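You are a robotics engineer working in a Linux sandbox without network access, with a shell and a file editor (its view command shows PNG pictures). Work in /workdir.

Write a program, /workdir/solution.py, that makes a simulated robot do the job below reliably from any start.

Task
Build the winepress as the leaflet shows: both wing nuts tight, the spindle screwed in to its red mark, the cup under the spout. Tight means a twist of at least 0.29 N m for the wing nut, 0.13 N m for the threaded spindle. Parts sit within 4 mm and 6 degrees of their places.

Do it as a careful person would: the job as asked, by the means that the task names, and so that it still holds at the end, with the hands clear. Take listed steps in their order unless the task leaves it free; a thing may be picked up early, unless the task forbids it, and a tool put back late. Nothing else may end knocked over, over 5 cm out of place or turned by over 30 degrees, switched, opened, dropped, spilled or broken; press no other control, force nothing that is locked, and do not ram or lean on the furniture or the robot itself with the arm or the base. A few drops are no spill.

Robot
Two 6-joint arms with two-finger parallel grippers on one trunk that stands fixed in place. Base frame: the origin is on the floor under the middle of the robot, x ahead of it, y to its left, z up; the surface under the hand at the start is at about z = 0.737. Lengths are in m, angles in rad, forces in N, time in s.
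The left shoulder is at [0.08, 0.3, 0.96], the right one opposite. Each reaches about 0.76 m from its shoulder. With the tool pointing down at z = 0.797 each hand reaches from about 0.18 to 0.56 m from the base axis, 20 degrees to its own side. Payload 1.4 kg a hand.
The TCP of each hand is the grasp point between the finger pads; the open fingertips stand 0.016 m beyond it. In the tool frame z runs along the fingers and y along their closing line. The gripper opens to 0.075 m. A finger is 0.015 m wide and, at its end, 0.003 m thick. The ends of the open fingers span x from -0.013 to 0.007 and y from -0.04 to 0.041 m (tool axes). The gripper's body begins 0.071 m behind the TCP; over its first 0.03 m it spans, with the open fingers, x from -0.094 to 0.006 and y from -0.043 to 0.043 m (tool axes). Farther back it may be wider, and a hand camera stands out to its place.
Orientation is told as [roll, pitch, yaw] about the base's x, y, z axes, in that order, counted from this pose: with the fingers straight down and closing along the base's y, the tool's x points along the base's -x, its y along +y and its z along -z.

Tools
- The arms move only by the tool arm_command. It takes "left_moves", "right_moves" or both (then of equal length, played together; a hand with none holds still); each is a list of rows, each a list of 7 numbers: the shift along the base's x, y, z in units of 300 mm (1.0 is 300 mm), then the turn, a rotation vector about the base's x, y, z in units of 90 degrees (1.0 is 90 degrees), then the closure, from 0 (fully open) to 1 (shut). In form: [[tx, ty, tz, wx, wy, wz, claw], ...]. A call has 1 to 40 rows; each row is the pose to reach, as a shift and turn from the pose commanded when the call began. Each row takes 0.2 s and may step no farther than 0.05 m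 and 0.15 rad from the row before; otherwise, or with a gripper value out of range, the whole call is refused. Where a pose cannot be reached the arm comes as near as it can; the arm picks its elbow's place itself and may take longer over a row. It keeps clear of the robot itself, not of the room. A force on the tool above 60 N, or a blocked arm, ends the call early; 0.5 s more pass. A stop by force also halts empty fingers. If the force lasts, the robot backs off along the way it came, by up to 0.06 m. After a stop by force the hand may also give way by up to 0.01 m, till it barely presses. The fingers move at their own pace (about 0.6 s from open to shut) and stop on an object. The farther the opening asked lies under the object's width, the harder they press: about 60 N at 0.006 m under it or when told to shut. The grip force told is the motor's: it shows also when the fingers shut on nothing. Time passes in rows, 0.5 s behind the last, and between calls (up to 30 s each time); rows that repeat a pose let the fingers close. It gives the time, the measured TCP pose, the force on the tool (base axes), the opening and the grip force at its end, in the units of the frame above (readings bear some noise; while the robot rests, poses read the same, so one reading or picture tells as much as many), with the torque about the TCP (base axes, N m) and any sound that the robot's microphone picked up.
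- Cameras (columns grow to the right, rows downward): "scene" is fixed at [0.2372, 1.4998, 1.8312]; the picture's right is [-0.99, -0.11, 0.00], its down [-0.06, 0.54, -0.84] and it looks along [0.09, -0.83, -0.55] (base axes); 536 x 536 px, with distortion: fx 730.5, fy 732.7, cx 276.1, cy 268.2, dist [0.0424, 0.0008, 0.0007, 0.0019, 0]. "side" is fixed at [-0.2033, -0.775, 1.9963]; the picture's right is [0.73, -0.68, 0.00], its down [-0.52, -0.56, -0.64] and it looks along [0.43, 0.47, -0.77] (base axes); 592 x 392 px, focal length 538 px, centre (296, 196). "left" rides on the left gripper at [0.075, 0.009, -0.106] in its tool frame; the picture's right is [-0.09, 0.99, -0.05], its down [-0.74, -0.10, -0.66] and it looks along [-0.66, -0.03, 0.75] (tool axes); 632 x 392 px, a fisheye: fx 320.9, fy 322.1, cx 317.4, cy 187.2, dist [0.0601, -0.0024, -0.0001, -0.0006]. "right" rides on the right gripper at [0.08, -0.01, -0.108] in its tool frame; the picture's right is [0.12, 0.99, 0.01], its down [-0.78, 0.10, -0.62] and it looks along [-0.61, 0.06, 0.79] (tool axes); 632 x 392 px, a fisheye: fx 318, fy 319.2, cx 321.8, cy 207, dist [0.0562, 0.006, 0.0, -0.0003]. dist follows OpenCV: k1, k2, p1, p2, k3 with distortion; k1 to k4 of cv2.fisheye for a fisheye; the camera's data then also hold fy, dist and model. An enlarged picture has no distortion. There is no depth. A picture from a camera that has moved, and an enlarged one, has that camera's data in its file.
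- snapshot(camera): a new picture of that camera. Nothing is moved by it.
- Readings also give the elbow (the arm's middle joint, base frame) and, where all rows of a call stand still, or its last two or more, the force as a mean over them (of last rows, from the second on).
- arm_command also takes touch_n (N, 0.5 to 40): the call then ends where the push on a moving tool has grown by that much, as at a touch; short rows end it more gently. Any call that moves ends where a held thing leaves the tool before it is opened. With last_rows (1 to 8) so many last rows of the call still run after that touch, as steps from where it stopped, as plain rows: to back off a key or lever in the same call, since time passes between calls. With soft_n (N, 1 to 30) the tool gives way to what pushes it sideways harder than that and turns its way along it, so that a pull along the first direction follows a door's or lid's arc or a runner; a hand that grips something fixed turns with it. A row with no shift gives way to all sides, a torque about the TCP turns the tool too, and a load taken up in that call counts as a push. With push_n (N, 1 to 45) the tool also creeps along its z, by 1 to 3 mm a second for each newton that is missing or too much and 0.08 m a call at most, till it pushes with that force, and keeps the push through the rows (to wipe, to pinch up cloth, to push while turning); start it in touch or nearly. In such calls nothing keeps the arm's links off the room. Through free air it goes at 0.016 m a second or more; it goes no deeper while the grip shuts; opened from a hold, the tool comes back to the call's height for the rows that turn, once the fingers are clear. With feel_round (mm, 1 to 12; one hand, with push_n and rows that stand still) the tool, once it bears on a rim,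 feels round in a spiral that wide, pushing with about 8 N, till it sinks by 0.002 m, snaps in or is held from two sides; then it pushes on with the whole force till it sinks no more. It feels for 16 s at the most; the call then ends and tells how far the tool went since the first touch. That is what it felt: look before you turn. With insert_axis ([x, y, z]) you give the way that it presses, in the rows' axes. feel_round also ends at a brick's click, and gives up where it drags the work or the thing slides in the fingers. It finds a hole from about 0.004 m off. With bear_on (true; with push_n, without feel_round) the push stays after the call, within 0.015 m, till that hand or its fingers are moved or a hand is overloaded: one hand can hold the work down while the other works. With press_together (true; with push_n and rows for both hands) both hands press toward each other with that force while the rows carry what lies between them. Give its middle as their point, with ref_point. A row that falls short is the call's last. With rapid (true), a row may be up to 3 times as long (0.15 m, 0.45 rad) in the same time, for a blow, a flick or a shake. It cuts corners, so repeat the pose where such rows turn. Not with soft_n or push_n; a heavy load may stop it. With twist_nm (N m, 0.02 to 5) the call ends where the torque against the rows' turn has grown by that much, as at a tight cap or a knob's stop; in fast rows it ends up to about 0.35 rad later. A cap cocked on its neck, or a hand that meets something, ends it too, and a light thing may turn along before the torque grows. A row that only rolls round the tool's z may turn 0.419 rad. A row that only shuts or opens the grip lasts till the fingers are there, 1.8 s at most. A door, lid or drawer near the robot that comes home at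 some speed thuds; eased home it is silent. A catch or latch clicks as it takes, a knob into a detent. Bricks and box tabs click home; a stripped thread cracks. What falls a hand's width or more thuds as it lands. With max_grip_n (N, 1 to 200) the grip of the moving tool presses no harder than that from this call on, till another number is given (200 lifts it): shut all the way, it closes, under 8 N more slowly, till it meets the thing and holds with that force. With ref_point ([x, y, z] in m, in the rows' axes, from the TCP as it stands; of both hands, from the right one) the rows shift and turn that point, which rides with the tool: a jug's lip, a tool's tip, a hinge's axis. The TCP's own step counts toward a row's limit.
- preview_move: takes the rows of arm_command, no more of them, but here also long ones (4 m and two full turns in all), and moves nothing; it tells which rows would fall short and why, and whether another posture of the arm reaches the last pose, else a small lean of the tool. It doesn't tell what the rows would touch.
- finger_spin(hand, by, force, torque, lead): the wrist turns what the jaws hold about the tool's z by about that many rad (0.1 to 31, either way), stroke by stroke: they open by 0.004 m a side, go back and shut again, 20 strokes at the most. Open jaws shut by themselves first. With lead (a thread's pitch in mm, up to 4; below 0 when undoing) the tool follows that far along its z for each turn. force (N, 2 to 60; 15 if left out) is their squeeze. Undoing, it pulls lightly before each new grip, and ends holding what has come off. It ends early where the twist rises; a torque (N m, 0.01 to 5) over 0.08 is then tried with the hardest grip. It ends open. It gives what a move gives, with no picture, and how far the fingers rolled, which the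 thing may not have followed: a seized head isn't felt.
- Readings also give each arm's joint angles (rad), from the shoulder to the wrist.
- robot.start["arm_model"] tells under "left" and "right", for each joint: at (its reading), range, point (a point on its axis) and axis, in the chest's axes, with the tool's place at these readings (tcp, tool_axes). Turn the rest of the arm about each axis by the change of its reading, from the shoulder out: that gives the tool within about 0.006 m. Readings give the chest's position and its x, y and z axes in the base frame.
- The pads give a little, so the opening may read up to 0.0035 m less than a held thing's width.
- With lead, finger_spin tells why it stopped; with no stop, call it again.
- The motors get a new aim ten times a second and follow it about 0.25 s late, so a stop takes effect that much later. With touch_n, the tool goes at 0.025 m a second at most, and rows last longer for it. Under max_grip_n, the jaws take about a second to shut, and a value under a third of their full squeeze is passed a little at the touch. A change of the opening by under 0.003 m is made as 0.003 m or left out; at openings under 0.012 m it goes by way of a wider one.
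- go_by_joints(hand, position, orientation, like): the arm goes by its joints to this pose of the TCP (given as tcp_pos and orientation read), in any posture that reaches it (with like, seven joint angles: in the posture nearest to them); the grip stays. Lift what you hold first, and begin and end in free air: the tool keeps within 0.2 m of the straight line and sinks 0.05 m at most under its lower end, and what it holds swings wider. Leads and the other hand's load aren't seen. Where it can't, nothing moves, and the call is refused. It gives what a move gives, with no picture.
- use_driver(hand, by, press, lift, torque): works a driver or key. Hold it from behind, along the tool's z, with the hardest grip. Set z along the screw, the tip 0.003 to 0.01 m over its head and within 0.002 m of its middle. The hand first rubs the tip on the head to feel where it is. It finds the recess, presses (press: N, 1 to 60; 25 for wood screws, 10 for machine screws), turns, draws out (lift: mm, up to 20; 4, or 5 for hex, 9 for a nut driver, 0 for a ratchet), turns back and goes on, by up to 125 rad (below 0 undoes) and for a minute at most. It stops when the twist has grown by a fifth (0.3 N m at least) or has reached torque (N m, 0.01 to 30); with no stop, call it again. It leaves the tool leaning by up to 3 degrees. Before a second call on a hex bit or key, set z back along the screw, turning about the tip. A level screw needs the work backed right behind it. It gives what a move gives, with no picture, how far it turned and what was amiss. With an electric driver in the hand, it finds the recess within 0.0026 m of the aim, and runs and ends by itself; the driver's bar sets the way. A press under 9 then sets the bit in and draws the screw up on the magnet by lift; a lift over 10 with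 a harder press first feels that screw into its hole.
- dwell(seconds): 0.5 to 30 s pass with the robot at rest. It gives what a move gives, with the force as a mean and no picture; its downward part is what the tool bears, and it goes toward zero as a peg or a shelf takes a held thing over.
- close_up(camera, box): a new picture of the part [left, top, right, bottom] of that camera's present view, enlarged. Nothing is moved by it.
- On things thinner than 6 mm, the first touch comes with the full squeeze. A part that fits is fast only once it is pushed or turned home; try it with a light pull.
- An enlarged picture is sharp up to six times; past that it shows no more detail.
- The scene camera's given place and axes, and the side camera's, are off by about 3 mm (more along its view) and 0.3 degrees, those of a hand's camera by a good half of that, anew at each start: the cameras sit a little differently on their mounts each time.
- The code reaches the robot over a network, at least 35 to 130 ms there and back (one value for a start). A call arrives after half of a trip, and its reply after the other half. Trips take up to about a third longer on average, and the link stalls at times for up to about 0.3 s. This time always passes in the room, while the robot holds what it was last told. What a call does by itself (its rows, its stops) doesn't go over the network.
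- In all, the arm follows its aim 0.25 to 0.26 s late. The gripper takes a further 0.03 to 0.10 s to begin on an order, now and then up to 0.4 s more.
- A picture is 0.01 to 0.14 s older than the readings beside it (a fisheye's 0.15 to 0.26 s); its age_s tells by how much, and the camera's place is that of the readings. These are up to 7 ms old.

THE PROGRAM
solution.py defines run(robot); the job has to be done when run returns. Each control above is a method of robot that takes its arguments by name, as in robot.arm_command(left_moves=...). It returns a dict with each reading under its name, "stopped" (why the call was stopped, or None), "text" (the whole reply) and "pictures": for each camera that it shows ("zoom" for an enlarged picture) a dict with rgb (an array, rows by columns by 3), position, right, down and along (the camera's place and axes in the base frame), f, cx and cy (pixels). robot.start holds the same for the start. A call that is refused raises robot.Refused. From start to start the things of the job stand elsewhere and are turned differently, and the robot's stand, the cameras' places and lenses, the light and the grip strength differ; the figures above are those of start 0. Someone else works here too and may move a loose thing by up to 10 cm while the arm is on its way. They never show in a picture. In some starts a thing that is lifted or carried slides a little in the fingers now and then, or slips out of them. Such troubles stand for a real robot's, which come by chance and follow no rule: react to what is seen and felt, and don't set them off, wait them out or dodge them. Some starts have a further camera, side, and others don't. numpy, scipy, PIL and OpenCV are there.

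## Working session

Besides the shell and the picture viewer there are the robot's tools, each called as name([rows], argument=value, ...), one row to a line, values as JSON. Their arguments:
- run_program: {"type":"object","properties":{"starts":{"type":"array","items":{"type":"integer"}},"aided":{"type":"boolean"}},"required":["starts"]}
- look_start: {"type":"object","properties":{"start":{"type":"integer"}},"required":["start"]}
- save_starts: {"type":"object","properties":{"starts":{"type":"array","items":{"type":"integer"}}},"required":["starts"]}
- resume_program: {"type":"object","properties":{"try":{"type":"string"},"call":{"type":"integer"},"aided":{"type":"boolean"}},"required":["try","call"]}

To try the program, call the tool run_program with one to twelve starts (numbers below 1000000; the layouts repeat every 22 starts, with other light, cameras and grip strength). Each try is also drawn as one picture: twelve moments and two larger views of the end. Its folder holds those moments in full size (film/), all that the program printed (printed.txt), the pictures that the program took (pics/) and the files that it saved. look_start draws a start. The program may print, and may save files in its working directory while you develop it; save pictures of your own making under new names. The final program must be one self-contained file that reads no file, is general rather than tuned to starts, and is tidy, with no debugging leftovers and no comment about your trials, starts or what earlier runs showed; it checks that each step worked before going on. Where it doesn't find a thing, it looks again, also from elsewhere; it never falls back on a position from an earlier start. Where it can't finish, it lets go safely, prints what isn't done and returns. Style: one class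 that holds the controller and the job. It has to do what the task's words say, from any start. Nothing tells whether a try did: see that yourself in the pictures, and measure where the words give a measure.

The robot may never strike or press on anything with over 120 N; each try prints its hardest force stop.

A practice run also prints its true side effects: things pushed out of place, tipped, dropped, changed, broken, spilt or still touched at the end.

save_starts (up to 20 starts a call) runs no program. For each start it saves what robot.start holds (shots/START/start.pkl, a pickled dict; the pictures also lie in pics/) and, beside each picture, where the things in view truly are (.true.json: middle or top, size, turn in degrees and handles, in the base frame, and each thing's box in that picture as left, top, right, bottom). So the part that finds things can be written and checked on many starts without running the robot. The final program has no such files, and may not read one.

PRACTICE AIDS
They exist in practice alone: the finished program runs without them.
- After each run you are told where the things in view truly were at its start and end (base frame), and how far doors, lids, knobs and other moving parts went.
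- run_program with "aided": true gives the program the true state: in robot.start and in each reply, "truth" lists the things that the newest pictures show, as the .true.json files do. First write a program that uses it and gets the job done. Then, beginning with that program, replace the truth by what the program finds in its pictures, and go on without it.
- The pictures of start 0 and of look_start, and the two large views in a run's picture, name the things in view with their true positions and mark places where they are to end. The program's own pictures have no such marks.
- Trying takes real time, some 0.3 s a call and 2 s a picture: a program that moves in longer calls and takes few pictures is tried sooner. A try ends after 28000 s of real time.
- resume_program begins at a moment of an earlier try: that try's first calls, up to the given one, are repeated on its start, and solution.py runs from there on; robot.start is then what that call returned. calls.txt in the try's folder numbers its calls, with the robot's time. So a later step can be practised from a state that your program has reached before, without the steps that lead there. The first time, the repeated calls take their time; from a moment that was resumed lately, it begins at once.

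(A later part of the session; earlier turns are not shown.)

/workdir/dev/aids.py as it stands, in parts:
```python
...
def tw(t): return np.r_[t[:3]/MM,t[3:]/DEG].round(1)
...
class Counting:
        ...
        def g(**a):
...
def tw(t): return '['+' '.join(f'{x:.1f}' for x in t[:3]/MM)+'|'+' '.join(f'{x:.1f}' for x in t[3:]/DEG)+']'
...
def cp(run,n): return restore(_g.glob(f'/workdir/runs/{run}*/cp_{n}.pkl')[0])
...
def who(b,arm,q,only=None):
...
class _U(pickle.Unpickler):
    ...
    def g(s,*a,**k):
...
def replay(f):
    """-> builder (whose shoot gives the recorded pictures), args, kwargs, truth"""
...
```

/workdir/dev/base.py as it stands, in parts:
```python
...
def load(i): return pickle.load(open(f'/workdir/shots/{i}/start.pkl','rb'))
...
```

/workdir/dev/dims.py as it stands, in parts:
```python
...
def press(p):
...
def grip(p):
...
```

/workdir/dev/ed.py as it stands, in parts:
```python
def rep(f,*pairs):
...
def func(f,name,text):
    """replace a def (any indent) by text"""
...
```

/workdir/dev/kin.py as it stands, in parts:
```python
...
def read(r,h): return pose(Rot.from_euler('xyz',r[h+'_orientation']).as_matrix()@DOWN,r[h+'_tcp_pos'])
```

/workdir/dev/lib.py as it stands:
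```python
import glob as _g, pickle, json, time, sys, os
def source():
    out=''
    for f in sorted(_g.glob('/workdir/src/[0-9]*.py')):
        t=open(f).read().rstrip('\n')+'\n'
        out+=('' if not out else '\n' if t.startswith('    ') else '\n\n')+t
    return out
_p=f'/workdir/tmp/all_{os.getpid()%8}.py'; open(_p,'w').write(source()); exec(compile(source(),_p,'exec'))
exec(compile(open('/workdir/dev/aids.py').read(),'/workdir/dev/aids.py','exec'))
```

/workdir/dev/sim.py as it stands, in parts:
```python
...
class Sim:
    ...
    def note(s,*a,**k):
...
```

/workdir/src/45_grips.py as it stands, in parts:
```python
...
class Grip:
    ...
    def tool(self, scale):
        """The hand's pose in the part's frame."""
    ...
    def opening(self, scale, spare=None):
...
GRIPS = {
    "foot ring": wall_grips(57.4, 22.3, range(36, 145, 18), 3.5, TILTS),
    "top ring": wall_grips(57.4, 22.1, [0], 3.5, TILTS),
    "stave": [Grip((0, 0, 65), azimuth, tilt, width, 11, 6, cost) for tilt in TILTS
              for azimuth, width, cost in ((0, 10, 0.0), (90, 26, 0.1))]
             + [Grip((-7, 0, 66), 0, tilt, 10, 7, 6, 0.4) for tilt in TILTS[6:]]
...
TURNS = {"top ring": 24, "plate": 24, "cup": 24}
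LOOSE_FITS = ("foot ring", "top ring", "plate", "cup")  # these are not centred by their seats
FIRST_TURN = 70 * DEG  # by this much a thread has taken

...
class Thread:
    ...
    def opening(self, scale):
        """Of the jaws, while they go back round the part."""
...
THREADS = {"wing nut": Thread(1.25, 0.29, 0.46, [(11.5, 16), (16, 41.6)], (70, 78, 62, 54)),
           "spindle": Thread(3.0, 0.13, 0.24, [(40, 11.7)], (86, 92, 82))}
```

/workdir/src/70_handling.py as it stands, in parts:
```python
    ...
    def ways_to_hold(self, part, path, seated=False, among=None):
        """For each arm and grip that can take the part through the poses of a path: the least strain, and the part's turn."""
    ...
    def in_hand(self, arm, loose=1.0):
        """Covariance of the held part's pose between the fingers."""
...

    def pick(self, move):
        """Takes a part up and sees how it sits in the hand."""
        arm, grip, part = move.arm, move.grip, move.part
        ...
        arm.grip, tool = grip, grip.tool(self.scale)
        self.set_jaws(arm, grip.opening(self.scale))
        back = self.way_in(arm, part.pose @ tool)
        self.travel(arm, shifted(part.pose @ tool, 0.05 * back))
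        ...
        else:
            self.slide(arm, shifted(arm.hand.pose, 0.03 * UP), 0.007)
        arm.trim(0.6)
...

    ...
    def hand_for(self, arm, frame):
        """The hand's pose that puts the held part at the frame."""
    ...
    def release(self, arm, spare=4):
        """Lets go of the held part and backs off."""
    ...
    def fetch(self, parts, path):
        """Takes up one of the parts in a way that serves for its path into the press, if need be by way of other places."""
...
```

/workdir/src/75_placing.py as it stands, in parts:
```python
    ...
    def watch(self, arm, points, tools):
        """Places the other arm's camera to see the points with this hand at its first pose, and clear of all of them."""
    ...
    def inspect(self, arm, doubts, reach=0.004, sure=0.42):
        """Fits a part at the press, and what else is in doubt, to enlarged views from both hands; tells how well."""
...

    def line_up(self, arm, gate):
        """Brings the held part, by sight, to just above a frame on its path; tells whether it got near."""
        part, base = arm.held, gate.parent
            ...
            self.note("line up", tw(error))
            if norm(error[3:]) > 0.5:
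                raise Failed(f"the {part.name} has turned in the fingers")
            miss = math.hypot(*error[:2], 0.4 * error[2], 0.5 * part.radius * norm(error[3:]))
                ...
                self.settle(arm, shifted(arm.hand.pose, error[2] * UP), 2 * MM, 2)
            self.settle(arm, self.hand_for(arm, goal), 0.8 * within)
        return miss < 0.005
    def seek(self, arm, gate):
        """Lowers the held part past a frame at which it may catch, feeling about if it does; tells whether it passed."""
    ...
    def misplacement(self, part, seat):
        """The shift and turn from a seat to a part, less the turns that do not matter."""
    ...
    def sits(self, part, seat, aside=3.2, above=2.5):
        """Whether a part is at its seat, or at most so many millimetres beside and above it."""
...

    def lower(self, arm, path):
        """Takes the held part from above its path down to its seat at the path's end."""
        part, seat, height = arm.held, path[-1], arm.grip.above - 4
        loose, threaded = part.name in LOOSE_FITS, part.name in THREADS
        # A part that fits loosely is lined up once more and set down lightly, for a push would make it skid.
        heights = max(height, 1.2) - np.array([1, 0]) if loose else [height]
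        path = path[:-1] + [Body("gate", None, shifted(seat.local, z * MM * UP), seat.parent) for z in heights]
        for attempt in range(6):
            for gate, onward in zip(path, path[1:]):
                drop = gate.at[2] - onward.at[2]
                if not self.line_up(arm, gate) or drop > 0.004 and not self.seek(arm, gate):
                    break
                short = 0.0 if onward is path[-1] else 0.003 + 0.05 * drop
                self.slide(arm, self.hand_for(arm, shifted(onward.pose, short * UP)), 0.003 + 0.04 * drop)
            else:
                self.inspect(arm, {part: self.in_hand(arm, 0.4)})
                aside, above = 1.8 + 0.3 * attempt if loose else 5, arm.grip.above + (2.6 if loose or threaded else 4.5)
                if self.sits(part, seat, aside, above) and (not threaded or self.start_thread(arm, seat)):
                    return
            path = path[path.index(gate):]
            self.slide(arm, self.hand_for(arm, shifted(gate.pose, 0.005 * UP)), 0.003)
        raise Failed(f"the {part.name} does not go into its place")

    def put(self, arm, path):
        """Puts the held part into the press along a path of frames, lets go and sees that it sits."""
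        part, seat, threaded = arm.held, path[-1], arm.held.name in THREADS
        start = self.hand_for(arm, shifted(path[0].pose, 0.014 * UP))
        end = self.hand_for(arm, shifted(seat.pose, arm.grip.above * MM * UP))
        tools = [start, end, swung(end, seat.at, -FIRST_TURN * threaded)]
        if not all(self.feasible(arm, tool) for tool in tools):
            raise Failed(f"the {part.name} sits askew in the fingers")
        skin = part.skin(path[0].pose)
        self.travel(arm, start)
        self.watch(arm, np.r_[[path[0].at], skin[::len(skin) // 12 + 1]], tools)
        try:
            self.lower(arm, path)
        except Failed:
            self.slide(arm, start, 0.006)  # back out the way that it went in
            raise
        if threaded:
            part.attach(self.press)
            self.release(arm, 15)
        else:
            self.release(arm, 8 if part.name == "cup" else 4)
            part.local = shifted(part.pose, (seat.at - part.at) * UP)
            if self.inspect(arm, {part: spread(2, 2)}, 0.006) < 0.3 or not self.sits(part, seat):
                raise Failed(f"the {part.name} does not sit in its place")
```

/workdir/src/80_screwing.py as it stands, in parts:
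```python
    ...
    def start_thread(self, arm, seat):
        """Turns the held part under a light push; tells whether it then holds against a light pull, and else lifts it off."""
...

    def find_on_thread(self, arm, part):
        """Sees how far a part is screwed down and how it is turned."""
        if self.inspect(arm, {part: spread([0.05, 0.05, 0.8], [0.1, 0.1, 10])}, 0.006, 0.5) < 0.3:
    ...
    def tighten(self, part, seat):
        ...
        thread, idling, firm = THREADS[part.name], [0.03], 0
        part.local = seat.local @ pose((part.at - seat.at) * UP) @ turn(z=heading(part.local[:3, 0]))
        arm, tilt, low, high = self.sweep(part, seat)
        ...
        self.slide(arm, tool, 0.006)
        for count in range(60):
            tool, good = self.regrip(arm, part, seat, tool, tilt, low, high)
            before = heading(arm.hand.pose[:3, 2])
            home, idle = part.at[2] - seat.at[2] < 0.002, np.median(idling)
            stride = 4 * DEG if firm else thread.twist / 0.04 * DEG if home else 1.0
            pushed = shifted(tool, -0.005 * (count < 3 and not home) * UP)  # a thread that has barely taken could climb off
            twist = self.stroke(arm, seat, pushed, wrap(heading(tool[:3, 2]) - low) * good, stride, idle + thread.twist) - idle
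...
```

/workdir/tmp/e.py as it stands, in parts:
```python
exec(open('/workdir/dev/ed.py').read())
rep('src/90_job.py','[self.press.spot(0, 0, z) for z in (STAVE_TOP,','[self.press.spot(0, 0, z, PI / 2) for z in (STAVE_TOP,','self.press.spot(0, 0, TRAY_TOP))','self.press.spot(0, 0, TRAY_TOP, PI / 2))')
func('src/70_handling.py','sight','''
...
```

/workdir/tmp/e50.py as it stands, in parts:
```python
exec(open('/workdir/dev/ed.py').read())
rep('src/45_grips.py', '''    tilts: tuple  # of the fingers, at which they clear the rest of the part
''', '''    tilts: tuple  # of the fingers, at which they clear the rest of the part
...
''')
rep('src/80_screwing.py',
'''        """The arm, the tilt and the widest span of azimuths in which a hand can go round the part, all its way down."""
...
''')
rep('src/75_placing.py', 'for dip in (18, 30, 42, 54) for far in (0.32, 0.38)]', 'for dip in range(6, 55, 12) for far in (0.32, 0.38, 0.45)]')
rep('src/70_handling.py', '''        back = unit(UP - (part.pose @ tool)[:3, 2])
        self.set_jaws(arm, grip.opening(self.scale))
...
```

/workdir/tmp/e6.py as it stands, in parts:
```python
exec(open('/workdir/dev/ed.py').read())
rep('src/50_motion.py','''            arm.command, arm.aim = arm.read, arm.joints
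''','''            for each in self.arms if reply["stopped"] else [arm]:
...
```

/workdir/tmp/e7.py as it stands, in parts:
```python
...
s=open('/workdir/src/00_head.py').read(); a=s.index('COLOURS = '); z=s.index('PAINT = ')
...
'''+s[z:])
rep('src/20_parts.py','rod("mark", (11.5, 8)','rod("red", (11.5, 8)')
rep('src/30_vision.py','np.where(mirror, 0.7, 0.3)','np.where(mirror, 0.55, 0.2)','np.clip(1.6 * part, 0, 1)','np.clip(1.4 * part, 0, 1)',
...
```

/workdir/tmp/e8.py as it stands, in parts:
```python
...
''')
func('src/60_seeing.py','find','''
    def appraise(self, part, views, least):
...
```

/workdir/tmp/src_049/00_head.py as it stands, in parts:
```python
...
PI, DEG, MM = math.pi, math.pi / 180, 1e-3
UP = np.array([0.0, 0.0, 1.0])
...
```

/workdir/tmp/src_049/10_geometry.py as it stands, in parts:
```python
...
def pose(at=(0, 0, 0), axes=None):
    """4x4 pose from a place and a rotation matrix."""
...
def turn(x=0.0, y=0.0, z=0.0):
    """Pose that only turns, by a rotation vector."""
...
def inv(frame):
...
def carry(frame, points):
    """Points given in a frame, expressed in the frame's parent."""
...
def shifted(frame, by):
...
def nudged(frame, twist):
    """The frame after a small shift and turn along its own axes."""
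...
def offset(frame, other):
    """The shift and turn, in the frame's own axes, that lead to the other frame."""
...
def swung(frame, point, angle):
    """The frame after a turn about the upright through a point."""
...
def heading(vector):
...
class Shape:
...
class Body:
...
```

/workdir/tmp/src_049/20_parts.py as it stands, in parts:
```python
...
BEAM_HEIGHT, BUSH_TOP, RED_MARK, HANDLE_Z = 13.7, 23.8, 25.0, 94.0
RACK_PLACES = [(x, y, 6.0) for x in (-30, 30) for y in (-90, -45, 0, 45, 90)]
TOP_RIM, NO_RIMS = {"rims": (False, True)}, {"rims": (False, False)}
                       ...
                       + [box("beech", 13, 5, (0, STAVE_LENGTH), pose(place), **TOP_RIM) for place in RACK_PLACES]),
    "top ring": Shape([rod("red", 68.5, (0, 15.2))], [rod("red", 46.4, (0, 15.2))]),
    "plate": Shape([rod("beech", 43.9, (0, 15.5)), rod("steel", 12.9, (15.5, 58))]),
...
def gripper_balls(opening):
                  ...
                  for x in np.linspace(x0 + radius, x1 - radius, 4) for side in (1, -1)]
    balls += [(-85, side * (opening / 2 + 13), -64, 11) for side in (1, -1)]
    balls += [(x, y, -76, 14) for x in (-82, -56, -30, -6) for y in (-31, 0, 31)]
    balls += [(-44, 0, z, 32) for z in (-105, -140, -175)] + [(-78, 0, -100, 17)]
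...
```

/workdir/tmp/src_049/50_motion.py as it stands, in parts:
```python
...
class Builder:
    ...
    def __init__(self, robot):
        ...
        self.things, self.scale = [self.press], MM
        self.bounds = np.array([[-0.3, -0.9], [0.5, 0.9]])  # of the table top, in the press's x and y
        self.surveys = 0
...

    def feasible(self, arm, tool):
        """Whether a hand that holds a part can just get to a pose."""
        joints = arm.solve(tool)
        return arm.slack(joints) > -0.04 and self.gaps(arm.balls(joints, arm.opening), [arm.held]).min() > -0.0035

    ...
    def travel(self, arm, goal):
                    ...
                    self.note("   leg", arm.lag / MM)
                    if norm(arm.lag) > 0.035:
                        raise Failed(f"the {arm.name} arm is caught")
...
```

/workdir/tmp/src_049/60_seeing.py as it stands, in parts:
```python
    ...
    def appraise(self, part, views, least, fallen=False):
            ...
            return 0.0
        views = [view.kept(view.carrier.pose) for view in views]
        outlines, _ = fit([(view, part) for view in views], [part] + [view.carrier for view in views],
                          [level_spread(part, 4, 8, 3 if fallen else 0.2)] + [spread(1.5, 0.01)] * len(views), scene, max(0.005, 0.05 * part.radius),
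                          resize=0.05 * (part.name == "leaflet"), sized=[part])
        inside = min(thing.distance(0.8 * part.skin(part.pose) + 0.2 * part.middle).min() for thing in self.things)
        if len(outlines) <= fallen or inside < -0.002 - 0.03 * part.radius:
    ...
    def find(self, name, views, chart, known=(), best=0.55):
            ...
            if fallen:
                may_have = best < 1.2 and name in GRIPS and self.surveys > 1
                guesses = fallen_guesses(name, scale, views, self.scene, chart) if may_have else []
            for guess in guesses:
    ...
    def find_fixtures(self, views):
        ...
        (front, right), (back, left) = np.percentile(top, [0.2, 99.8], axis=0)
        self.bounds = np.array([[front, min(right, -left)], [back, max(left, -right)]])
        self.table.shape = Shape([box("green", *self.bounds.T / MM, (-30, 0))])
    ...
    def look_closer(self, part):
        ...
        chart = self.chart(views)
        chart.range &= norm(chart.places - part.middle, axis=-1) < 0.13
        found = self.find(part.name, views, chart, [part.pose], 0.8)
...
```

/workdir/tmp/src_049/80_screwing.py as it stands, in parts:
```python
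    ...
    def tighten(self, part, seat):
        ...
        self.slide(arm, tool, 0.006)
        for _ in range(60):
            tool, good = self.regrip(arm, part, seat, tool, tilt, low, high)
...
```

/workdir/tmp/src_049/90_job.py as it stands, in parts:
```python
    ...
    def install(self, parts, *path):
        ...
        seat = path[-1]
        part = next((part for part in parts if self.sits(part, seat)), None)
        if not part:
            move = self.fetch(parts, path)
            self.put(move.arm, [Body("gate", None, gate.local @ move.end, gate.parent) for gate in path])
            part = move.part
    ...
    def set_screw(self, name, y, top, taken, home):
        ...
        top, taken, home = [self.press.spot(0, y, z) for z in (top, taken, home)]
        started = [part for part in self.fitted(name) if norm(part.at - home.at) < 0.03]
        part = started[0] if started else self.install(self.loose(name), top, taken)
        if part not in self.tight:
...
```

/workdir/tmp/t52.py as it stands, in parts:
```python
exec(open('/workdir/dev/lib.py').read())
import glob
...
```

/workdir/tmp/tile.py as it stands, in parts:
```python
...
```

```bash
cd /workdir && cat > tmp/t50.py <<'EOF'
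exec(open('/workdir/dev/lib.py').read())
import glob
ims=[]
for n in (2304,2322,2375):
    f=[g for g in glob.glob('/workdir/runs/050_start41/rec/inspect*.pkl') if n-3<=int(g.split('inspect')[1][:-4])<=n][0]
    b,a,k,tr=replay(f); arm=a[0]; Builder.note=lambda *a,**k:None
    b.inspect(*a,**k)
    print('inhand',tw(offset(np.eye(4),arm.held.local@arm.grip.tool(b.scale))))
    for x in (-24,-12,0):
        T=b.hand_for(arm,shifted(b.press.spot(CUP_X+x,0,BOARD_TOP).pose@turn(z=heading((inv(b.press.pose)@arm.held.pose)[:3,0])),0.003*UP))
        print(n,x,b.feasible(arm,T),end=' '); who(b,arm,arm.solve(T))
    if n in (2322,2375):
        d,shots,true=pickle.load(open(f,'rb')); ims+=[s['file'] for s in shots]
print(*ims)
EOF
python3 tmp/t50.py 2>&1 | sed 's/  */ /g' > tmp/o.txt; head -n -1 tmp/o.txt | grep -v look; python3 tmp/tile.py tmp/v.png 4 0.5 $(tail -1 tmp/o.txt)
```

```text
inhand [-2.9 -0.3 -3.4|-0.8 22.2 1.3]
inhand [-2.2 0.1 -3.5|-0.6 24.3 1.1]
inhand [3.4 1.7 -4.2|1.9 24.5 -1.7]Traceback (most recent call last):
  File "/workdir/tmp/tile.py", line 4, in <module>
    ims=[Image.open(f).convert('RGB') for f in sys.argv[4:]]
         ~~~~~~~~~~^^^
    fp = builtins.open(filename, "rb")
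FileNotFoundError: [Errno 2] No such file or directory: '2375'
```

View /workdir/tmp/v.png

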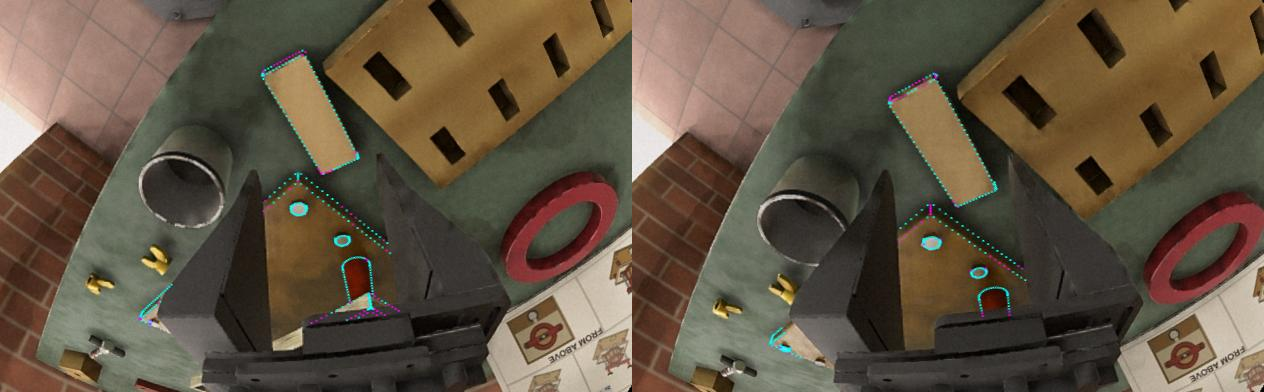

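```bash
cd /workdir && sed -i "s/print(n,x,b.feasible(arm,T),end=' '); who(b,arm,arm.solve(T))/print(n,x,b.feasible(arm,T),round(math.acos(-T[2,2])\/DEG),who(b,arm,arm.solve(T)))/" tmp/t50.py; python3 tmp/t50.py 2>&1 | sed 's/  */ /g' > tmp/o.txt; head -n -1 tmp/o.txt | grep -v look; python3 tmp/tile.py tmp/v.png 4 0.5 $(tail -1 tmp/o.txt)
```

```text
inhand [-2.9 -0.3 -3.4|-0.8 22.2 1.3]
2304 -24 True 65 -3 ball90[255, -105, 737, 17] table other 97
2304 -12 False 65 -10 ball90[266, -104, 737, 17] table other 97
2304 0 False 65 -10 ball90[278, -103, 737, 17] table other 98
inhand [-2.2 0.1 -3.5|-0.6 24.3 1.1]
2322 -24 False 67 -5 ball90[257, -106, 733, 17] table other 99
2322 -12 False 67 -14 ball90[269, -105, 733, 17] table other 99
2322 0 False 67 -14 ball90[280, -103, 733, 17] table other 99
inhand [3.4 1.7 -4.2|1.9 24.5 -1.7]
2375 -24 False 73 -23 ball90[282, -130, 724, 17] table other 108
2375 -12 False 73 -23 ball90[293, -128, 724, 17] table other 111
2375 0 False 73 -23 ball90[304, -127, 724, 17] table other 115
```

View /workdir/tmp/v.png

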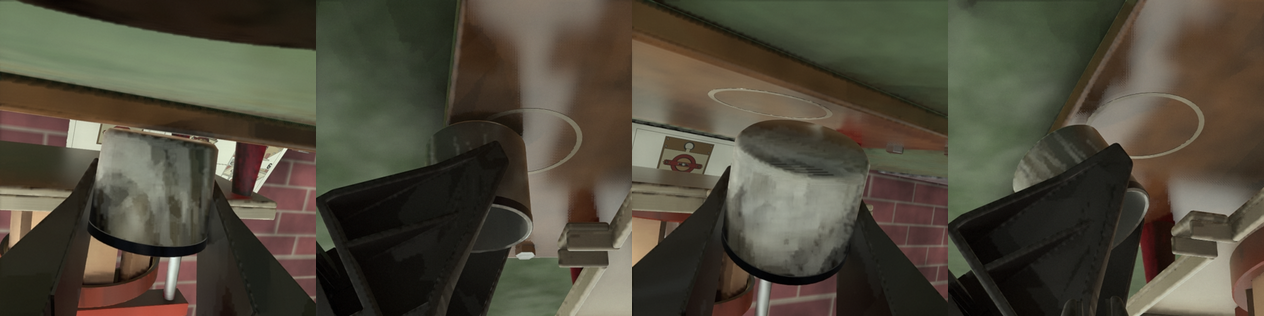

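```bash
cd /workdir && awk '/## set the beam/{f=1} /## tighten the left/{f=0} f' runs/050_start41/log.txt | grep -v "^   leg\|File \|^    \|^stroke" | cut -c1-330 | head -42; cat src/35_search.py | sed -n '/^def fallen_guesses/,$p'
```

```text
## set the beam real 1998: call 831 t=1076.9
wing nut 1.52 0 [0.496, -0.487, 0.737]; plan wing nut -; 2.9 right 90 128 0;
  look838 r[0.3 -1.1 -1.4|0.3 0.0 0.2] wing[-0.0 -1.2 2.6|-0.0 -1.3 -0.6] 70/67
  look840 r[-0.1 -0.4 -0.7|0.1 0.1 -0.2] wing[0.6 0.0 -0.0|-0.0 0.3 0.1] 71/67
closed 38.2 39.5 [1.8 1.9 -3.4|-0.2 -0.1 -0.2]
  look845 r[0.0 0.0 0.0|0.0 0.0 0.0] wing[0.2 0.9 -0.7|0.2 0.8 1.6] 71/71
in hand [2.3 -0.2 -3.1|-0.8 -0.2 1.5]
  look848 r[-0.1 -0.5 -0.6|0.2 -0.1 0.2] wing[0.0 -0.1 -0.2|-0.3 -0.3 0.0] 76/66
wing nut 1.52 0 [0.506, -0.409, 0.737]; plan wing nut -; 2.6 right 90 112 0;
  look861 r[0.1 -0.4 -1.6|0.2 -0.1 0.2] wing[-1.5 -1.0 2.2|-0.0 -0.5 -0.2] 66/67
  look863 r[0.6 0.1 -0.4|-0.0 0.2 -0.1] wing[-0.0 0.2 -0.4|-0.0 0.0 -0.0] 67/68
closed 38.2 39.5 [-1.2 0.6 -3.5|-0.1 -0.5 0.3]
  look868 r[0.0 0.0 0.0|0.0 0.0 0.0] wing[-0.5 1.1 -1.7|-0.0 1.1 -0.6] 73/73
in hand [0.9 0.2 -3.0|1.1 -0.0 0.6]
  look871 r[0.5 0.1 -0.4|0.0 0.0 0.2] wing[-0.1 -0.1 -0.2|0.1 0.1 -0.0] 72/72
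wing nut 1.12 0.11 [0.516, -0.356, 0.737]; plan wing nut 1.5 right 90 64 0; -;
  look884 r[0.8 -0.4 -0.6|0.1 0.2 0.0] wing[-2.4 -0.0 0.3|0.0 1.4 0.2] 80/80
  look886 r[-0.1 -0.1 -0.3|0.0 0.0 -0.0] wing[-0.1 0.2 -1.4|0.0 0.5 0.1] 77/77
closed 37.8 39.5 [-2.9 0.6 -3.1|-0.2 -1.2 0.3]
  look892 r[0.0 0.0 0.0|0.0 0.0 0.0] wing[-0.2 1.8 0.9|4.8 0.6 1.6] 74/74
in hand [-2.0 -0.1 -2.7|-1.4 -5.3 0.0]
  look898 r[1.3 1.1 1.0|-0.2 0.2 -0.0] wing[0.6 -0.9 0.1|-6.9 -0.7 -0.5] 50/52
line up [-0.2 2.8 -9.0|6.9 0.5 0.4]
  look904 r[1.8 -0.5 0.1|0.1 0.2 0.1] wing[-0.1 -0.5 -0.2|-0.8 0.3 0.1] 53/55
line up [0.5 1.7 3.1|0.9 -0.6 -0.1]
  look908 r[0.3 -1.0 -0.5|0.1 0.0 -0.0] wing[0.0 -0.4 0.0|0.2 -0.1 0.6] 55/55
line up [-0.6 0.6 -0.2|-0.1 0.1 -0.4]
  look911 r[-1.2 -0.4 -0.1|0.0 -0.2 -0.2] wing[-0.0 -0.6 -0.0|-0.3 0.1 1.2] 54/53
seek [0.4 0.2 -3.4|0.1 -0.5 1.1] [0.5 1.  0. ]
  look914 r[0.7 1.7 0.6|-0.4 0.1 0.1] wing[-0.1 0.6 -0.4|-1.9 1.2 0.2] 52/53
seek [0.2 -0.1 -6.1|-2.4 0.9 0.9] [-0.5  1.  -3. ]
  look917 r[0.3 -0.9 -0.1|0.2 0.1 0.0] wing[-0.0 -1.3 -0.2|-4.7 -0.0 0.6] 54/58
seat [-0.1 0.2 -0.3|-4.0 -0.1 -0.0]
  [918 stopped in row 1 (right hand): the held thing left the tool; =m]
Trying to tighten the left wing nut: the wing nut slipped out of the fingers.
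## FAIL: call 919 t=1211.4
65 62 53 63 51 54 60 54 59 62 52 61 57 54 block 1.58 0 [0.404, -0.468, 0.747]; wing nut 1.47 0 [0.317, -0.03, 0.737]; wing nut 1.08 0.74 [0.513, 0.061, 0.931]; spindle 1.17 0.4 [0.312, -0.212, 0.738]; cup 1.39 0 [0.431, -0.349, 0.75]; seat [2.4 -3.8 -5.1|-1.1 3.9 -0.0]
Trying to tighten the left wing nut: index 0 is out of bounds for axis 0 with size 0.
## FAIL: call 949 t=1292.8
Traceback (most recent call last):
IndexError: index 0 is out of bounds for axis 0 with size 0
62 65 57 64 51 53 62 56 56 66 55 62 63 55 block 1.61 0 [0.403, -0.468, 0.747]; wing nut 1.46 0 [0.317, -0.031, 0.737]; wing nut 1.12 0.78 [0.513, 0.065, 0.934]; spindle 1.18 0.32 [0.312, -0.212, 0.738]; cup 1.4 0 [0.431, -0.349, 0.75]; seat [2.0 0.2 -1.6|-0.4 5.0 0.0]
def fallen_guesses(name, scale, views, scene, chart):
    """The likeliest poses of a part that may have fallen over, or onto other things, within the chart's range."""
    random, shape = np.random.default_rng(0), SHAPES[name]
    cells, heights = chart.places[chart.range], chart.places[..., 2].astype(np.float32)
    depth = cast(scene, cells[0] + 20 * UP, unit(cells - cells[0] - 20 * UP))[0]
    heights[chart.range] += np.maximum(norm(cells - cells[0] - 20 * UP, axis=1) - depth, 0)
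    raised = cv2.blur(heights, (2 * int(shape.radius * scale / chart.CELL),) * 2)[chart.range] > cells[0, 2] + 1e-4
    cells, heights = cells[raised | (name in FALLEN)], cv2.erode(heights, np.ones((2, 2)))
    if not len(cells):
        return []

    def ground(points):
        return heights.take(np.round((points[..., :2] - chart.CORNER) / chart.CELL).astype(int) @ [chart.COUNTS[1], 1], mode="clip")

    def ranked(frames, count, blur):
        edges = (scale * shape.edges[np.linspace(0, len(shape.edges) - 1, count).astype(int)]).astype(np.float32)
        evidence, weight = sum(surplus.scores(frames, edges, blur) for surplus in surpluses)
        return frames[np.argsort(-evidence / (weight + 1.5))]

    surpluses, kept = [Surplus(view, scene, shape) for view in views], []
    for rest in rests(name, scale, True):
        for some in np.array_split(np.tile(cells, (10, 1)), len(cells) // 2000 + 1):
            frames = bedded(Body(name, shape, rest, scale=scale), some + random.normal(0, 0.001, some.shape), ground, random)
            kept.append(ranked(frames, 24, 2.5)[:len(frames) // 300 + 10])
    frames, found = np.vstack(kept), []
    for wide in (1.0, 0.7, 0.4):
        steps = [pose(random.normal(0, 0.002 * wide, 3), rot(random.normal(0, 0.07 * wide, 3))) for _ in range(15)]
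        steps = pose(scale * shape.middle) @ np.array(steps + [np.eye(4)]) @ pose(-scale * shape.middle)
        frames = ranked((frames[:2000, None] @ steps).reshape(-1, 4, 4), 48, 0.5 + 1.5 * wide)[:int(1000 * wide)]
    while len(frames) and len(found) < 8:
        found.append(frames[0])
        frames = frames[norm((frames - frames[0]) @ np.r_[scale * shape.middle, 1], axis=1) > 0.005]
    return found
```

```bash
cd /workdir && grep -n "left the tool" runs/04[3-9]_*/log.txt runs/050*/log.txt | sed 's/the held thing left the tool//; s/runs.//; s/.log.txt//' | cut -c1-90 > tmp/l.txt; cat > tmp/t51.py <<'EOF'
exec(open('/workdir/dev/lib.py').read())
import re,glob
for l in open('/workdir/tmp/l.txt'):
    run=l.split(':')[0]; ln=int(l.split(':')[1]); n=int(re.search(r'\[(\d+)',l)[1]); row=re.search(r'row (\d+)',l)
    L=open(f'/workdir/runs/{run}/log.txt').read().split('\n'); prev=[x for x in L[:ln-1] if not x.startswith('  ')][-1]
    o=''
    for m in (n,n+1):
        if glob.glob(f'/workdir/runs/{run}/cp_{m}.pkl'):
            try:
                b=cp(run,m); a=b.arms['right' in l]; o=f'open {a.opening/MM:.1f} sq {a.squeeze:.0f} tilt {a.grip.tilt} w {a.grip.width}'
            except Exception as e: o=repr(e)[:30]
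    print(run,n,row and row[1],o,'|',prev[:50])
EOF
python3 tmp/t51.py
```

```text
043_start24 1091 5 open 29.4 sq 1 tilt 48 w 25.8 | stroke -1.5 30.2 0 []
043_start24 1138 4 open 30.0 sq 1 tilt 48 w 25.8 | stroke -1.1 14.3 -28 [ 2 96]
043_start24 1236 5 open 30.0 sq 2 tilt 48 w 25.8 | stroke -1.7 30.8 0 []
043_start24 1284 3 open 30.2 sq 1 tilt 48 w 25.8 | stroke -0.8 40.2 -12 [76]
043_start24 1331 5 open 29.7 sq 1 tilt 48 w 25.8 | stroke -1.0 40.2 -11 [71]
043_start24 1378 5 open 30.2 sq 2 tilt 48 w 25.8 | stroke -0.9 40.2 -12 [60]
044_start25 1172 25 open 31.0 sq 0 tilt 72 w 41.6 | seat [-0.0 -0.0 1.6|0.6 0.2 -0.0]
044_start25 1173 1  | ## FAIL: call 1172 t=1603.9
044_start26 1315 8  | stroke 5.0 56.4 0
044_start26 1327 8  | stroke 4.7 57.2 0
045_start28 397 6 open 12.0 sq 0 tilt 48 w 22.3 | in hand [-0.3 0.7 -1.0|0.9 -0.5 0.5]
045_start40 240 4 open 12.0 sq 0 tilt 43 w 22.3 | AttributeError: 'NoneType' object has no attribute
048_start28 141 6 open 15.6 sq 0 tilt 70 w 26 | in hand [-0.5 -0.2 -1.9|-0.8 0.7 1.1]
048_start30 857 2 open 18.5 sq 0 tilt 53 w 26.6 | line up [6.8 9.6 15.6|5.1 1.8 -1.3]
048_start45 287 4 open 0.0 sq 45 tilt 76 w 10 | ## FAIL: call 285 t=400.9
048_start45 1335 4 open 0.0 sq 45 tilt 18 w 26 | in hand [-0.2 0.8 -5.4|0.0 -0.0 -0.1]
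048_start45 1549 7  | stroke 3.6 58.7 0
048_start45 1755 2  | stroke 0.4 58.4 0
048_start45 1809 2  | stroke 0.1 42.1 -94 4 3 8 5 5 8 7 8 6 8
049_start29 1357 6  | stroke 4.7 3.2 0
049_start29 1369 9  | stroke 5.0 56.7 0
049_start29 1416 9  | stroke 4.6 56.9 0
049_start29 1437 3  | stroke 4.0 56.7 0
049_start29 1831 2  | stroke 1.1 56.7 0
049_start30 1083 16 open 35.2 sq 0 tilt 72 w 41.6 | seat [0.3 -0.3 1.0|-1.5 0.3 0.0]
049_start30 1124 3 open 34.8 sq 0 tilt 64 w 41.6 | in hand [-1.2 0.5 -4.1|1.8 -2.1 0.4]
049_start30 1240 7  | stroke 5.5 15.5 -98 9 7
049_start32 893 2  | stroke 7.6 4.8 0
049_start32 917 2  | stroke 7.3 39.9 -95 7 7
049_start32 1031 2  | stroke 3.7 40.0 -91 9 11
049_start32 1278 10 open 31.9 sq 0 tilt 96 w 41.6 | seat [0.1 -0.7 1.6|2.4 -0.6 0.0]
050_start32 876 2 open 29.5 sq 0 tilt 80 w 41.6 | seat [-0.2 -0.0 1.7|1.1 -0.2 0.0]
050_start32 917 3 open 30.9 sq 0 tilt 64 w 41.6 | in hand [-3.2 0.0 -4.2|-0.8 -2.0 0.4]
050_start32 959 4 open 31.6 sq 0 tilt 72 w 41.6 | in hand [-0.7 -0.0 -5.4|-1.0 -15.3 -2.6]
050_start32 999 6 open 31.5 sq 0 tilt 56 w 41.6 | closed 40.1 41.2 [-3.5 -0.1 -6.5|-0.2 0.0 0.1]
050_start32 1056 3 open 31.2 sq 0 tilt 88 w 41.6 | ## FAIL: call 1054 t=1464.1
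050_start32 1135 4 open 31.5 sq 0 tilt 64 w 41.6 | in hand [-4.1 0.0 -5.6|0.2 -4.8 -0.2]
050_start33 36 7 open 12.0 sq 0 tilt 38 w 22.3 | in hand [0.1 -0.1 -0.5|-0.0 0.3 0.3]
050_start33 122 10 open 16.1 sq 0 tilt 48 w 26 | in hand [-3.0 0.1 -1.5|0.8 1.4 -0.7]
050_start40 590 4 open 11.6 sq 0 tilt 48 w 22.1 | in hand [-1.7 -0.9 -1.5|-0.4 -0.3 -0.6]
050_start41 918 1 open 29.2 sq 0 tilt 64 w 41.6 | seat [-0.1 0.2 -0.3|-4.0 -0.1 -0.0]
```

```bash
cd /workdir && cat > tmp/e51.py <<'EOF'
exec(open('/workdir/dev/ed.py').read())
rep('src/20_parts.py', '''    balls += [(-85, side * (opening / 2 + 13), -64, 11) for side in (1, -1)]
''', '''    for z in range(-60, -20, 6):  # the outer edges on the camera's side
        _, x1, _, outer = [np.interp(z, sections[:, 0], column) for column in sections[:, 1:].T]
        balls += [(x1 - 2, side * (opening / 2 + outer - 2), z, 2.5) for side in (1, -1)]
    balls += [(-85, side * (opening / 2 + 13), -64, 11) for side in (1, -1)]
''')
EOF
python3 tmp/e51.py; cat > tmp/t50.py <<'EOF'
exec(open('/workdir/dev/lib.py').read())
import glob
for n in (699,702,708,714,720,726,732,738):
    f=[g for g in glob.glob('/workdir/runs/050_start40/rec/inspect*.pkl') if n-3<=int(g.split('inspect')[1][:-4])<=n][0]
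    b,a,k,tr=replay(f); arm=a[0]; Builder.note=lambda *a,**k:None
    b.inspect(*a,**k)
    top=b.named('top ring')[0]; balls=arm.balls(arm.joints,arm.opening)
    g=top.distance(balls[:,:3],0.1)-balls[:,3]
    print(n,'gap',(g.min()/MM).round(1),'ball',(carry(inv(arm.hand.pose),balls[g.argmin(),:3])/MM).round(0))
EOF
python3 tmp/t50.py | grep -v look
```

```text
699 gap -0.9 ball [  4.  28. -36.]
702 gap 0.4 ball [  4.  28. -36.]
708 gap -0.7 ball [  4. -31. -42.]
714 gap -1.1 ball [  4. -31. -42.]
720 gap -1.0 ball [  4. -31. -42.]
726 gap -1.3 ball [  4. -31. -42.]
732 gap -1.2 ball [  4. -31. -42.]
738 gap -1.1 ball [  4. -30. -42.]
```

```bash
cd /workdir && cat > tmp/e52.py <<'EOF'
exec(open('/workdir/dev/ed.py').read())
rep('src/20_parts.py', 'outer - 2), z, 2.5)', 'outer - 2), z, 2)',
'''RACK_PLACES =''', '''BENCH = np.array([[-270, -645], [455, 645]])  # the most that the table top reaches out from the press that is screwed to it
RACK_PLACES =''')
rep('src/50_motion.py', '''        self.bounds = np.array([[-0.3, -0.9], [0.5, 0.9]])  # of''', '''        self.bounds = BENCH * MM  # of''',
'''                    if norm(arm.lag) > 0.035:''', '''                    if norm(arm.lag) > 0.035 and norm(arm.force) > 12:''',
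'''    def feasible(self, arm, tool):
        """Whether a hand that holds a part can just get to a pose."""''', '''    def feasible(self, arm, tool, graze=0.0035):
        """Whether a hand that holds a part can just get to a pose."""''',
'''[arm.held]).min() > -0.0035''', '''[arm.held]).min() > -graze''')
rep('src/35_search.py', '''    cells, heights = chart.places[chart.range], chart.places[..., 2].astype(np.float32)
''', '''    cells, heights = chart.places[chart.range], chart.places[..., 2].astype(np.float32)
''')
rep('src/60_seeing.py', '''        self.bounds = np.array([[front, min(right, -left)], [back, max(left, -right)]])''',
'''        self.bounds = np.clip([[front, min(right, -left)], [back, max(left, -right)]], *BENCH * MM)''',
'''name in GRIPS and self.surveys > 1
''', '''name in GRIPS and self.surveys > 1 and chart.range.any()
''',
'''        chart.range &= norm(chart.places - part.middle, axis=-1) < 0.13''', '''        chart.range &= norm((chart.places - part.middle)[..., :2], axis=-1) < 0.13''',
'''        views = [view.kept(view.carrier.pose) for view in views]
        outlines, _ = fit([(view, part) for view in views], [part] + [view.carrier for view in views],
                          [level_spread(part, 4, 8, 3 if fallen else 0.2)] + [spread(1.5, 0.01)] * len(views), scene, max(0.005, 0.05 * part.radius),
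''', '''        views = [view.kept(view.carrier.pose) for view in views]
        doubt = level_spread(part, 4, 8, 3 if fallen else 1.5 if part.at[2] > self.table.at[2] + 0.05 else 0.2)
        outlines, _ = fit([(view, part) for view in views], [part] + [view.carrier for view in views],
                          [doubt] + [spread(1.5, 0.01)] * len(views), scene, max(0.005, 0.05 * part.radius),
''')
rep('src/70_handling.py', '''    def pick(self, move):
''', '''    def pick(self, move, lift=0.03):
''',
'''        self.set_jaws(arm, grip.opening(self.scale))
''', '''        openings = [grip.opening(self.scale, spare) for spare in (grip.spare, 6, 5, 4)]
        roomy = (wide for wide in openings if self.strain(arm, [part.pose @ tool], wide + MM, [part]) < math.inf)
        self.set_jaws(arm, next(roomy, openings[-1]))
        self.note("jaws", round((arm.opening - openings[0]) / MM)) if arm.opening < openings[0] - 1.5 * MM else None
''',
'''shifted(arm.hand.pose, 0.03 * UP), 0.007)''', '''shifted(arm.hand.pose, lift * UP), 0.007)''')
rep('src/75_placing.py', '''    def line_up(self, arm, gate):
''', '''    def line_up(self, arm, gate, onward):
''',
'''            if norm(error[3:]) > 0.5:
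                raise''', '''            tools = [self.hand_for(arm, frame) for frame in (goal, shifted(onward.pose, 0.004 * UP))]
            if norm(error[3:]) > 0.5 or not all(self.feasible(arm, tool, 0.0055) for tool in tools):
                raise''',
'''            self.settle(arm, self.hand_for(arm, goal), 0.8 * within)''', '''            self.settle(arm, tools[0], 0.8 * within)''')
func('src/75_placing.py', 'lower', '''    def lower(self, arm, path):
        """Takes the held part from above its path down to its seat at the path's end."""
        part, seat, above = arm.held, path[-1], arm.grip.above
        loose, threaded = part.name in LOOSE_FITS, part.name in THREADS
        # A part that fits loosely is lined up once more and set down lightly, for a push would make it skid.
        heights = max(above - 1, 1.2) - np.array([1, 0]) if loose else [above - 4]
        path = path[:-1] + [Body("gate", None, shifted(seat.local, z * MM * UP), seat.parent) for z in heights]
        above = FOOT_HEIGHT - 2 if part.name == "plate" else above + (2.6 if loose or threaded else 4.5)
        for attempt in range(6):
            for gate, onward in zip(path, path[1:]):
                drop = gate.at[2] - onward.at[2]
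                if not self.line_up(arm, gate, onward) or drop > 0.004 and not self.seek(arm, gate):
                    break
                short = 0.0 if onward is path[-1] else 0.003 + 0.05 * drop
                tool = self.hand_for(arm, shifted(onward.pose, short * UP))
                self.slide(arm, tool, 0.003 + 0.04 * drop)
            else:
                self.settle(arm, tool, 1.3 * MM, 2 * loose)
                self.inspect(arm, {part: self.in_hand(arm, 0.4)})
                aside = LOOSE_FITS[part.name] + 0.3 * attempt if loose else 5
                if self.sits(part, seat, aside, above) and (not threaded or self.start_thread(arm, seat)):
                    return
            path = path[path.index(gate):]
            self.slide(arm, self.hand_for(arm, shifted(gate.pose, (0.005 if drop > 0 else 0.003) * UP)), 0.003)
        raise Failed(f"the {part.name} does not go into its place")
''')
func('src/75_placing.py', 'put', '''    def put(self, arm, path):
        """Puts the held part into the press along a path of frames, lets go and sees that it sits."""
        part, seat, threaded = arm.held, path[-1], arm.held.name in THREADS
        afar = not self.nearly_at(part, path[0])
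        start = self.hand_for(arm, shifted(path[0].pose, 0.014 * UP)) if afar else arm.hand.pose
        end = self.hand_for(arm, shifted(seat.pose, arm.grip.above * MM * UP))
        tools = [start, end, swung(end, seat.at, -FIRST_TURN * threaded)]
        if afar:
            if not all(self.feasible(arm, tool) for tool in tools):
                raise Failed(f"the {part.name} sits askew in the fingers")
            self.travel(arm, start)
        skin, droop = part.skin(path[0].pose), arm.droop
        self.watch(arm, np.r_[[path[0].at], skin[::len(skin) // 12 + 1]], tools)
        try:
            self.lower(arm, path)
        except Failed:
            arm.droop = droop
            # A plate that is through the top ring stays, for it would take the ring along on its way out.
            if not (arm.held and part.name == "plate" and part.at[2] < self.fitted("top ring")[0].at[2] - 0.01):
                self.slide(arm, start, 0.006)
                raise
            self.play(arm, [arm.joints] * 2)
        if threaded:
            part.attach(self.press)
            self.release(arm, 15)
        else:
            self.release(arm, 8 if part.name == "cup" else 4)
            part.local = shifted(part.pose, (seat.at - part.at) * UP)
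            if self.inspect(arm, {part: spread(2, 2)}, 0.006) < 0.3 or not self.sits(part, seat):
                raise Failed(f"the {part.name} does not sit in its place")

    def retake(self, part, path):
        """Takes hold of a loosely fitting part that stands nearly on its path; returns the rest of that path, or nothing."""
        rest = next((path[k:] for k in reversed(range(len(path))) if self.nearly_at(part, path[k])), [])
        if not rest or part.name not in LOOSE_FITS or any(arm.held for arm in self.arms):
            return None
        part.parent, part.local = None, nudged(rest[0].pose, self.misplacement(part, rest[0]))
        ways = self.ways_to_hold(part, [part.pose, rest[-1].pose], True)
        move = min([Move(strain, *way, part, part.pose @ spin, spin) for way, (strain, spin) in ways.items()], default=None)
        if move:
            self.pick(move, 0.003)
        return move and (move, rest)
''')
rep('src/75_placing.py', '''    def lower(self, arm, path):
''', '''    def nearly_at(self, part, frame):
        """Whether a part is so near to a frame of its path that it can go there straight."""
        error = self.misplacement(part, frame)
        return norm(error[:2]) + part.radius * norm(error[3:]) < 0.024 and abs(error[2]) < 0.008

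    def lower(self, arm, path):
''', '''returns the rest of that path, or nothing.''', '''returns the move and the rest of the path.''')
rep('src/45_grips.py', '''LOOSE_FITS = ("foot ring", "top ring", "plate", "cup")  # these are not centred by their seats
''', '''# These parts are not centred by their seats; they are let go within so many millimetres of the middle.
LOOSE_FITS = {"foot ring": 1.8, "top ring": 1.8, "plate": 2.7, "cup": 1.8}
''')
rep('src/80_screwing.py', '''        for count in range(60):''', '''        for _ in range(60):''',
'''            home, idle = part.at[2] - seat.at[2] < 0.002, np.median(idling)
''', '''            height, idle = part.at[2] - seat.at[2], np.median(idling)
            home = height < 0.002
''', '''(count < 3 and not home)''', '''(height > 0.0045)''',
'''        part.local = seat.local @ pose((part.at''', '''        part.attach(self.press)
        part.local = seat.local @ pose((part.at''',
'''    def find_on_thread(self, arm, part):
''', '''    def on_thread(self, part, top):
        """Whether a part stands upright in line with a thread, at most a little above its top."""
        error = self.misplacement(part, top)
        return norm(error[:2]) < 0.007 and -0.035 < error[2] < 0.001 and part.radius * norm(error[3:]) < 0.006

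    def find_on_thread(self, arm, part):
''')
rep('src/90_job.py', '''        part = next((part for part in parts if self.sits(part, seat)), None)
        if not part:
            move = self.fetch(parts, path)
''', '''        part = next((part for part in parts if self.sits(part, seat, 3.2 + 4 * self.daring)), None)
        if not part:
            move, path = self.retake(parts[0], path) or (self.fetch(parts, path), path)
''',
'''        started = [part for part in self.fitted(name) if norm(part.at - home.at) < 0.03]
''', '''        started = [part for part in self.named(name) if part.parent in (None, self.press) and self.on_thread(part, top)]
''')
EOF
python3 tmp/e52.py; grep -n "def level_spread" -A8 src/*.py | cut -c1-200; cat dev/sim.py
```

```text
src/30_vision.py:163:def level_spread(body, shift, yaw, loose=0.2):
src/30_vision.py-164-    """Covariance, in its own axes, of a body that can slide and turn on a level surface."""
src/30_vision.py-165-    return spread([shift, shift, loose], [loose, loose, yaw], inv(body.pose) @ pose(body.middle))
src/30_vision.py-166-
src/30_vision.py-167-
src/30_vision.py-168-def equations(outlines, free, blur):
src/30_vision.py-169-    """Normal equations of the edge misfits in the poses of the free bodies; the last unknown is the size."""
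src/30_vision.py-170-    matrix, vector = np.zeros((6 * len(free) + 1,) * 2), np.zeros(6 * len(free) + 1)
src/30_vision.py-171-    for outline in outlines:
"""offline smoke test: ideal robot, no vision. usage: sim.py [p=0.02] layouts..."""
import sys; A=sys.argv[1:]; sys.argv=['x']
exec(open('/workdir/dev/p1.py').read())
P=[float(a[2:]) for a in A if a.startswith('p=')]; P=P[0] if P else 0; A=[int(a) for a in A if a.isdigit()]
class Sim:
    class Refused(Exception): pass
    def __init__(s,b): s.b=b; s.cmd={a.name:a.command.copy() for a in b.arms}; s.w={a.name:0.004 for a in b.arms}; s.n=0; s.worst=(1,'')
    def arm_command(s,**k):
        (key,rows),=k.items(); n=key[:-6]; a=[a for a in s.b.arms if a.name==n][0]; c0=s.cmd[n]; s.n+=1; last=np.zeros(7)
        assert 0<len(rows)<=40
        for r in np.array(rows):
            if norm(r[:3]-last[:3])*.3>.05 or norm(rotvec(pose((0,0,0),rot(r[3:6]*PI/2)@rot(last[3:6]*PI/2).T)))>.15: raise s.Refused('step')
            last=r; c=pose(c0[:3,3]+r[:3]*.3,rot(r[3:6]*PI/2)@c0[:3,:3]); q=a.inverse(c)+a.droop
            g=s.b.gaps(a.balls(q,s.w[n]),[a.held]).min()
            if g<s.worst[0]: s.worst=(g,s.b.what+' '+sys._getframe(3).f_code.co_name)
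        s.cmd[n]=c; w=(1-r[6])*FULL_OPENING; f=sys._getframe(3).f_code.co_name; L=sys._getframe(3).f_locals
        if f=='pick' and 'exact' in L: s.stop=n,L['grip'].width*s.b.scale
        if f=='regrip' and 'width' in L and sys._getframe(2).f_code.co_name=='open': s.stop=n,L['width']*s.b.scale
        if getattr(s,'stop',[0])[0]==n: s.__dict__.setdefault('blk',{})[n]=s.stop[1]; s.stop=[0]
        blk=s.__dict__.setdefault('blk',{})
        if n in blk and w>blk[n]: del blk[n]
        s.w[n]=blk.get(n,w); out={'text':'','stopped':None}
        for e in s.b.arms:
            T=e.forward(e.inverse(s.cmd[e.name])+e.droop-e.lead); m=e.name
            out.update({m+'_tcp_pos':T[:3,3],m+'_orientation':Rotation.from_matrix(T[:3,:3]@TOOL_DOWN.T).as_euler('xyz'),m+'_width':s.w[m],m+'_grasp_force':0,m+'_wrist_force':[0,0,0],m+'_ft_torque':[0,0,0.6*(f=='stroke' and sys._getframe(4).f_locals['part'].at[2]<L['seat'].at[2])]})
        return out
for i in A:
    b=world(i); t=time.time(); rng=np.random.default_rng(i); b.what=''
    for a in b.arms: a.anchor()
    b.robot=Sim(b)
    def note(s,*a,**k):
        if a[0]=='DONE': s.what='after '+a[1]
    Builder.note=note
    b.shoot=lambda arm,*a: arm.camera; b.get_bearings=lambda arm: arm.camera; b.look=lambda *a,**k: 0.0 if rng.random()<P else 0.7
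    b.still_there=lambda *a: True; st=b.start_thread; b.start_thread=lambda *a: rng.random()<0.6 or st(*a)
    def stock(v):
        for n in SHAPES: b.things=[x for x in b.things if x not in [y for y in b.named(n) if True][COUNTS.get(n,1):]]
    b.take_stock=stock
    class C: range=np.ones(1,bool); places=np.zeros((1,3))
    b.chart=lambda v:C()
    def find(name,views,chart,known,best): b.things.append(Body(name,SHAPES[name],known[0],scale=b.scale)); return b.things[-1]
    b.find=find; b.build()
    print(i,b.robot.n,'calls; worst gap %.1f %s'%(b.robot.worst[0]*1e3,b.robot.worst[1]),f'{time.time()-t:.0f}s',flush=True)
```

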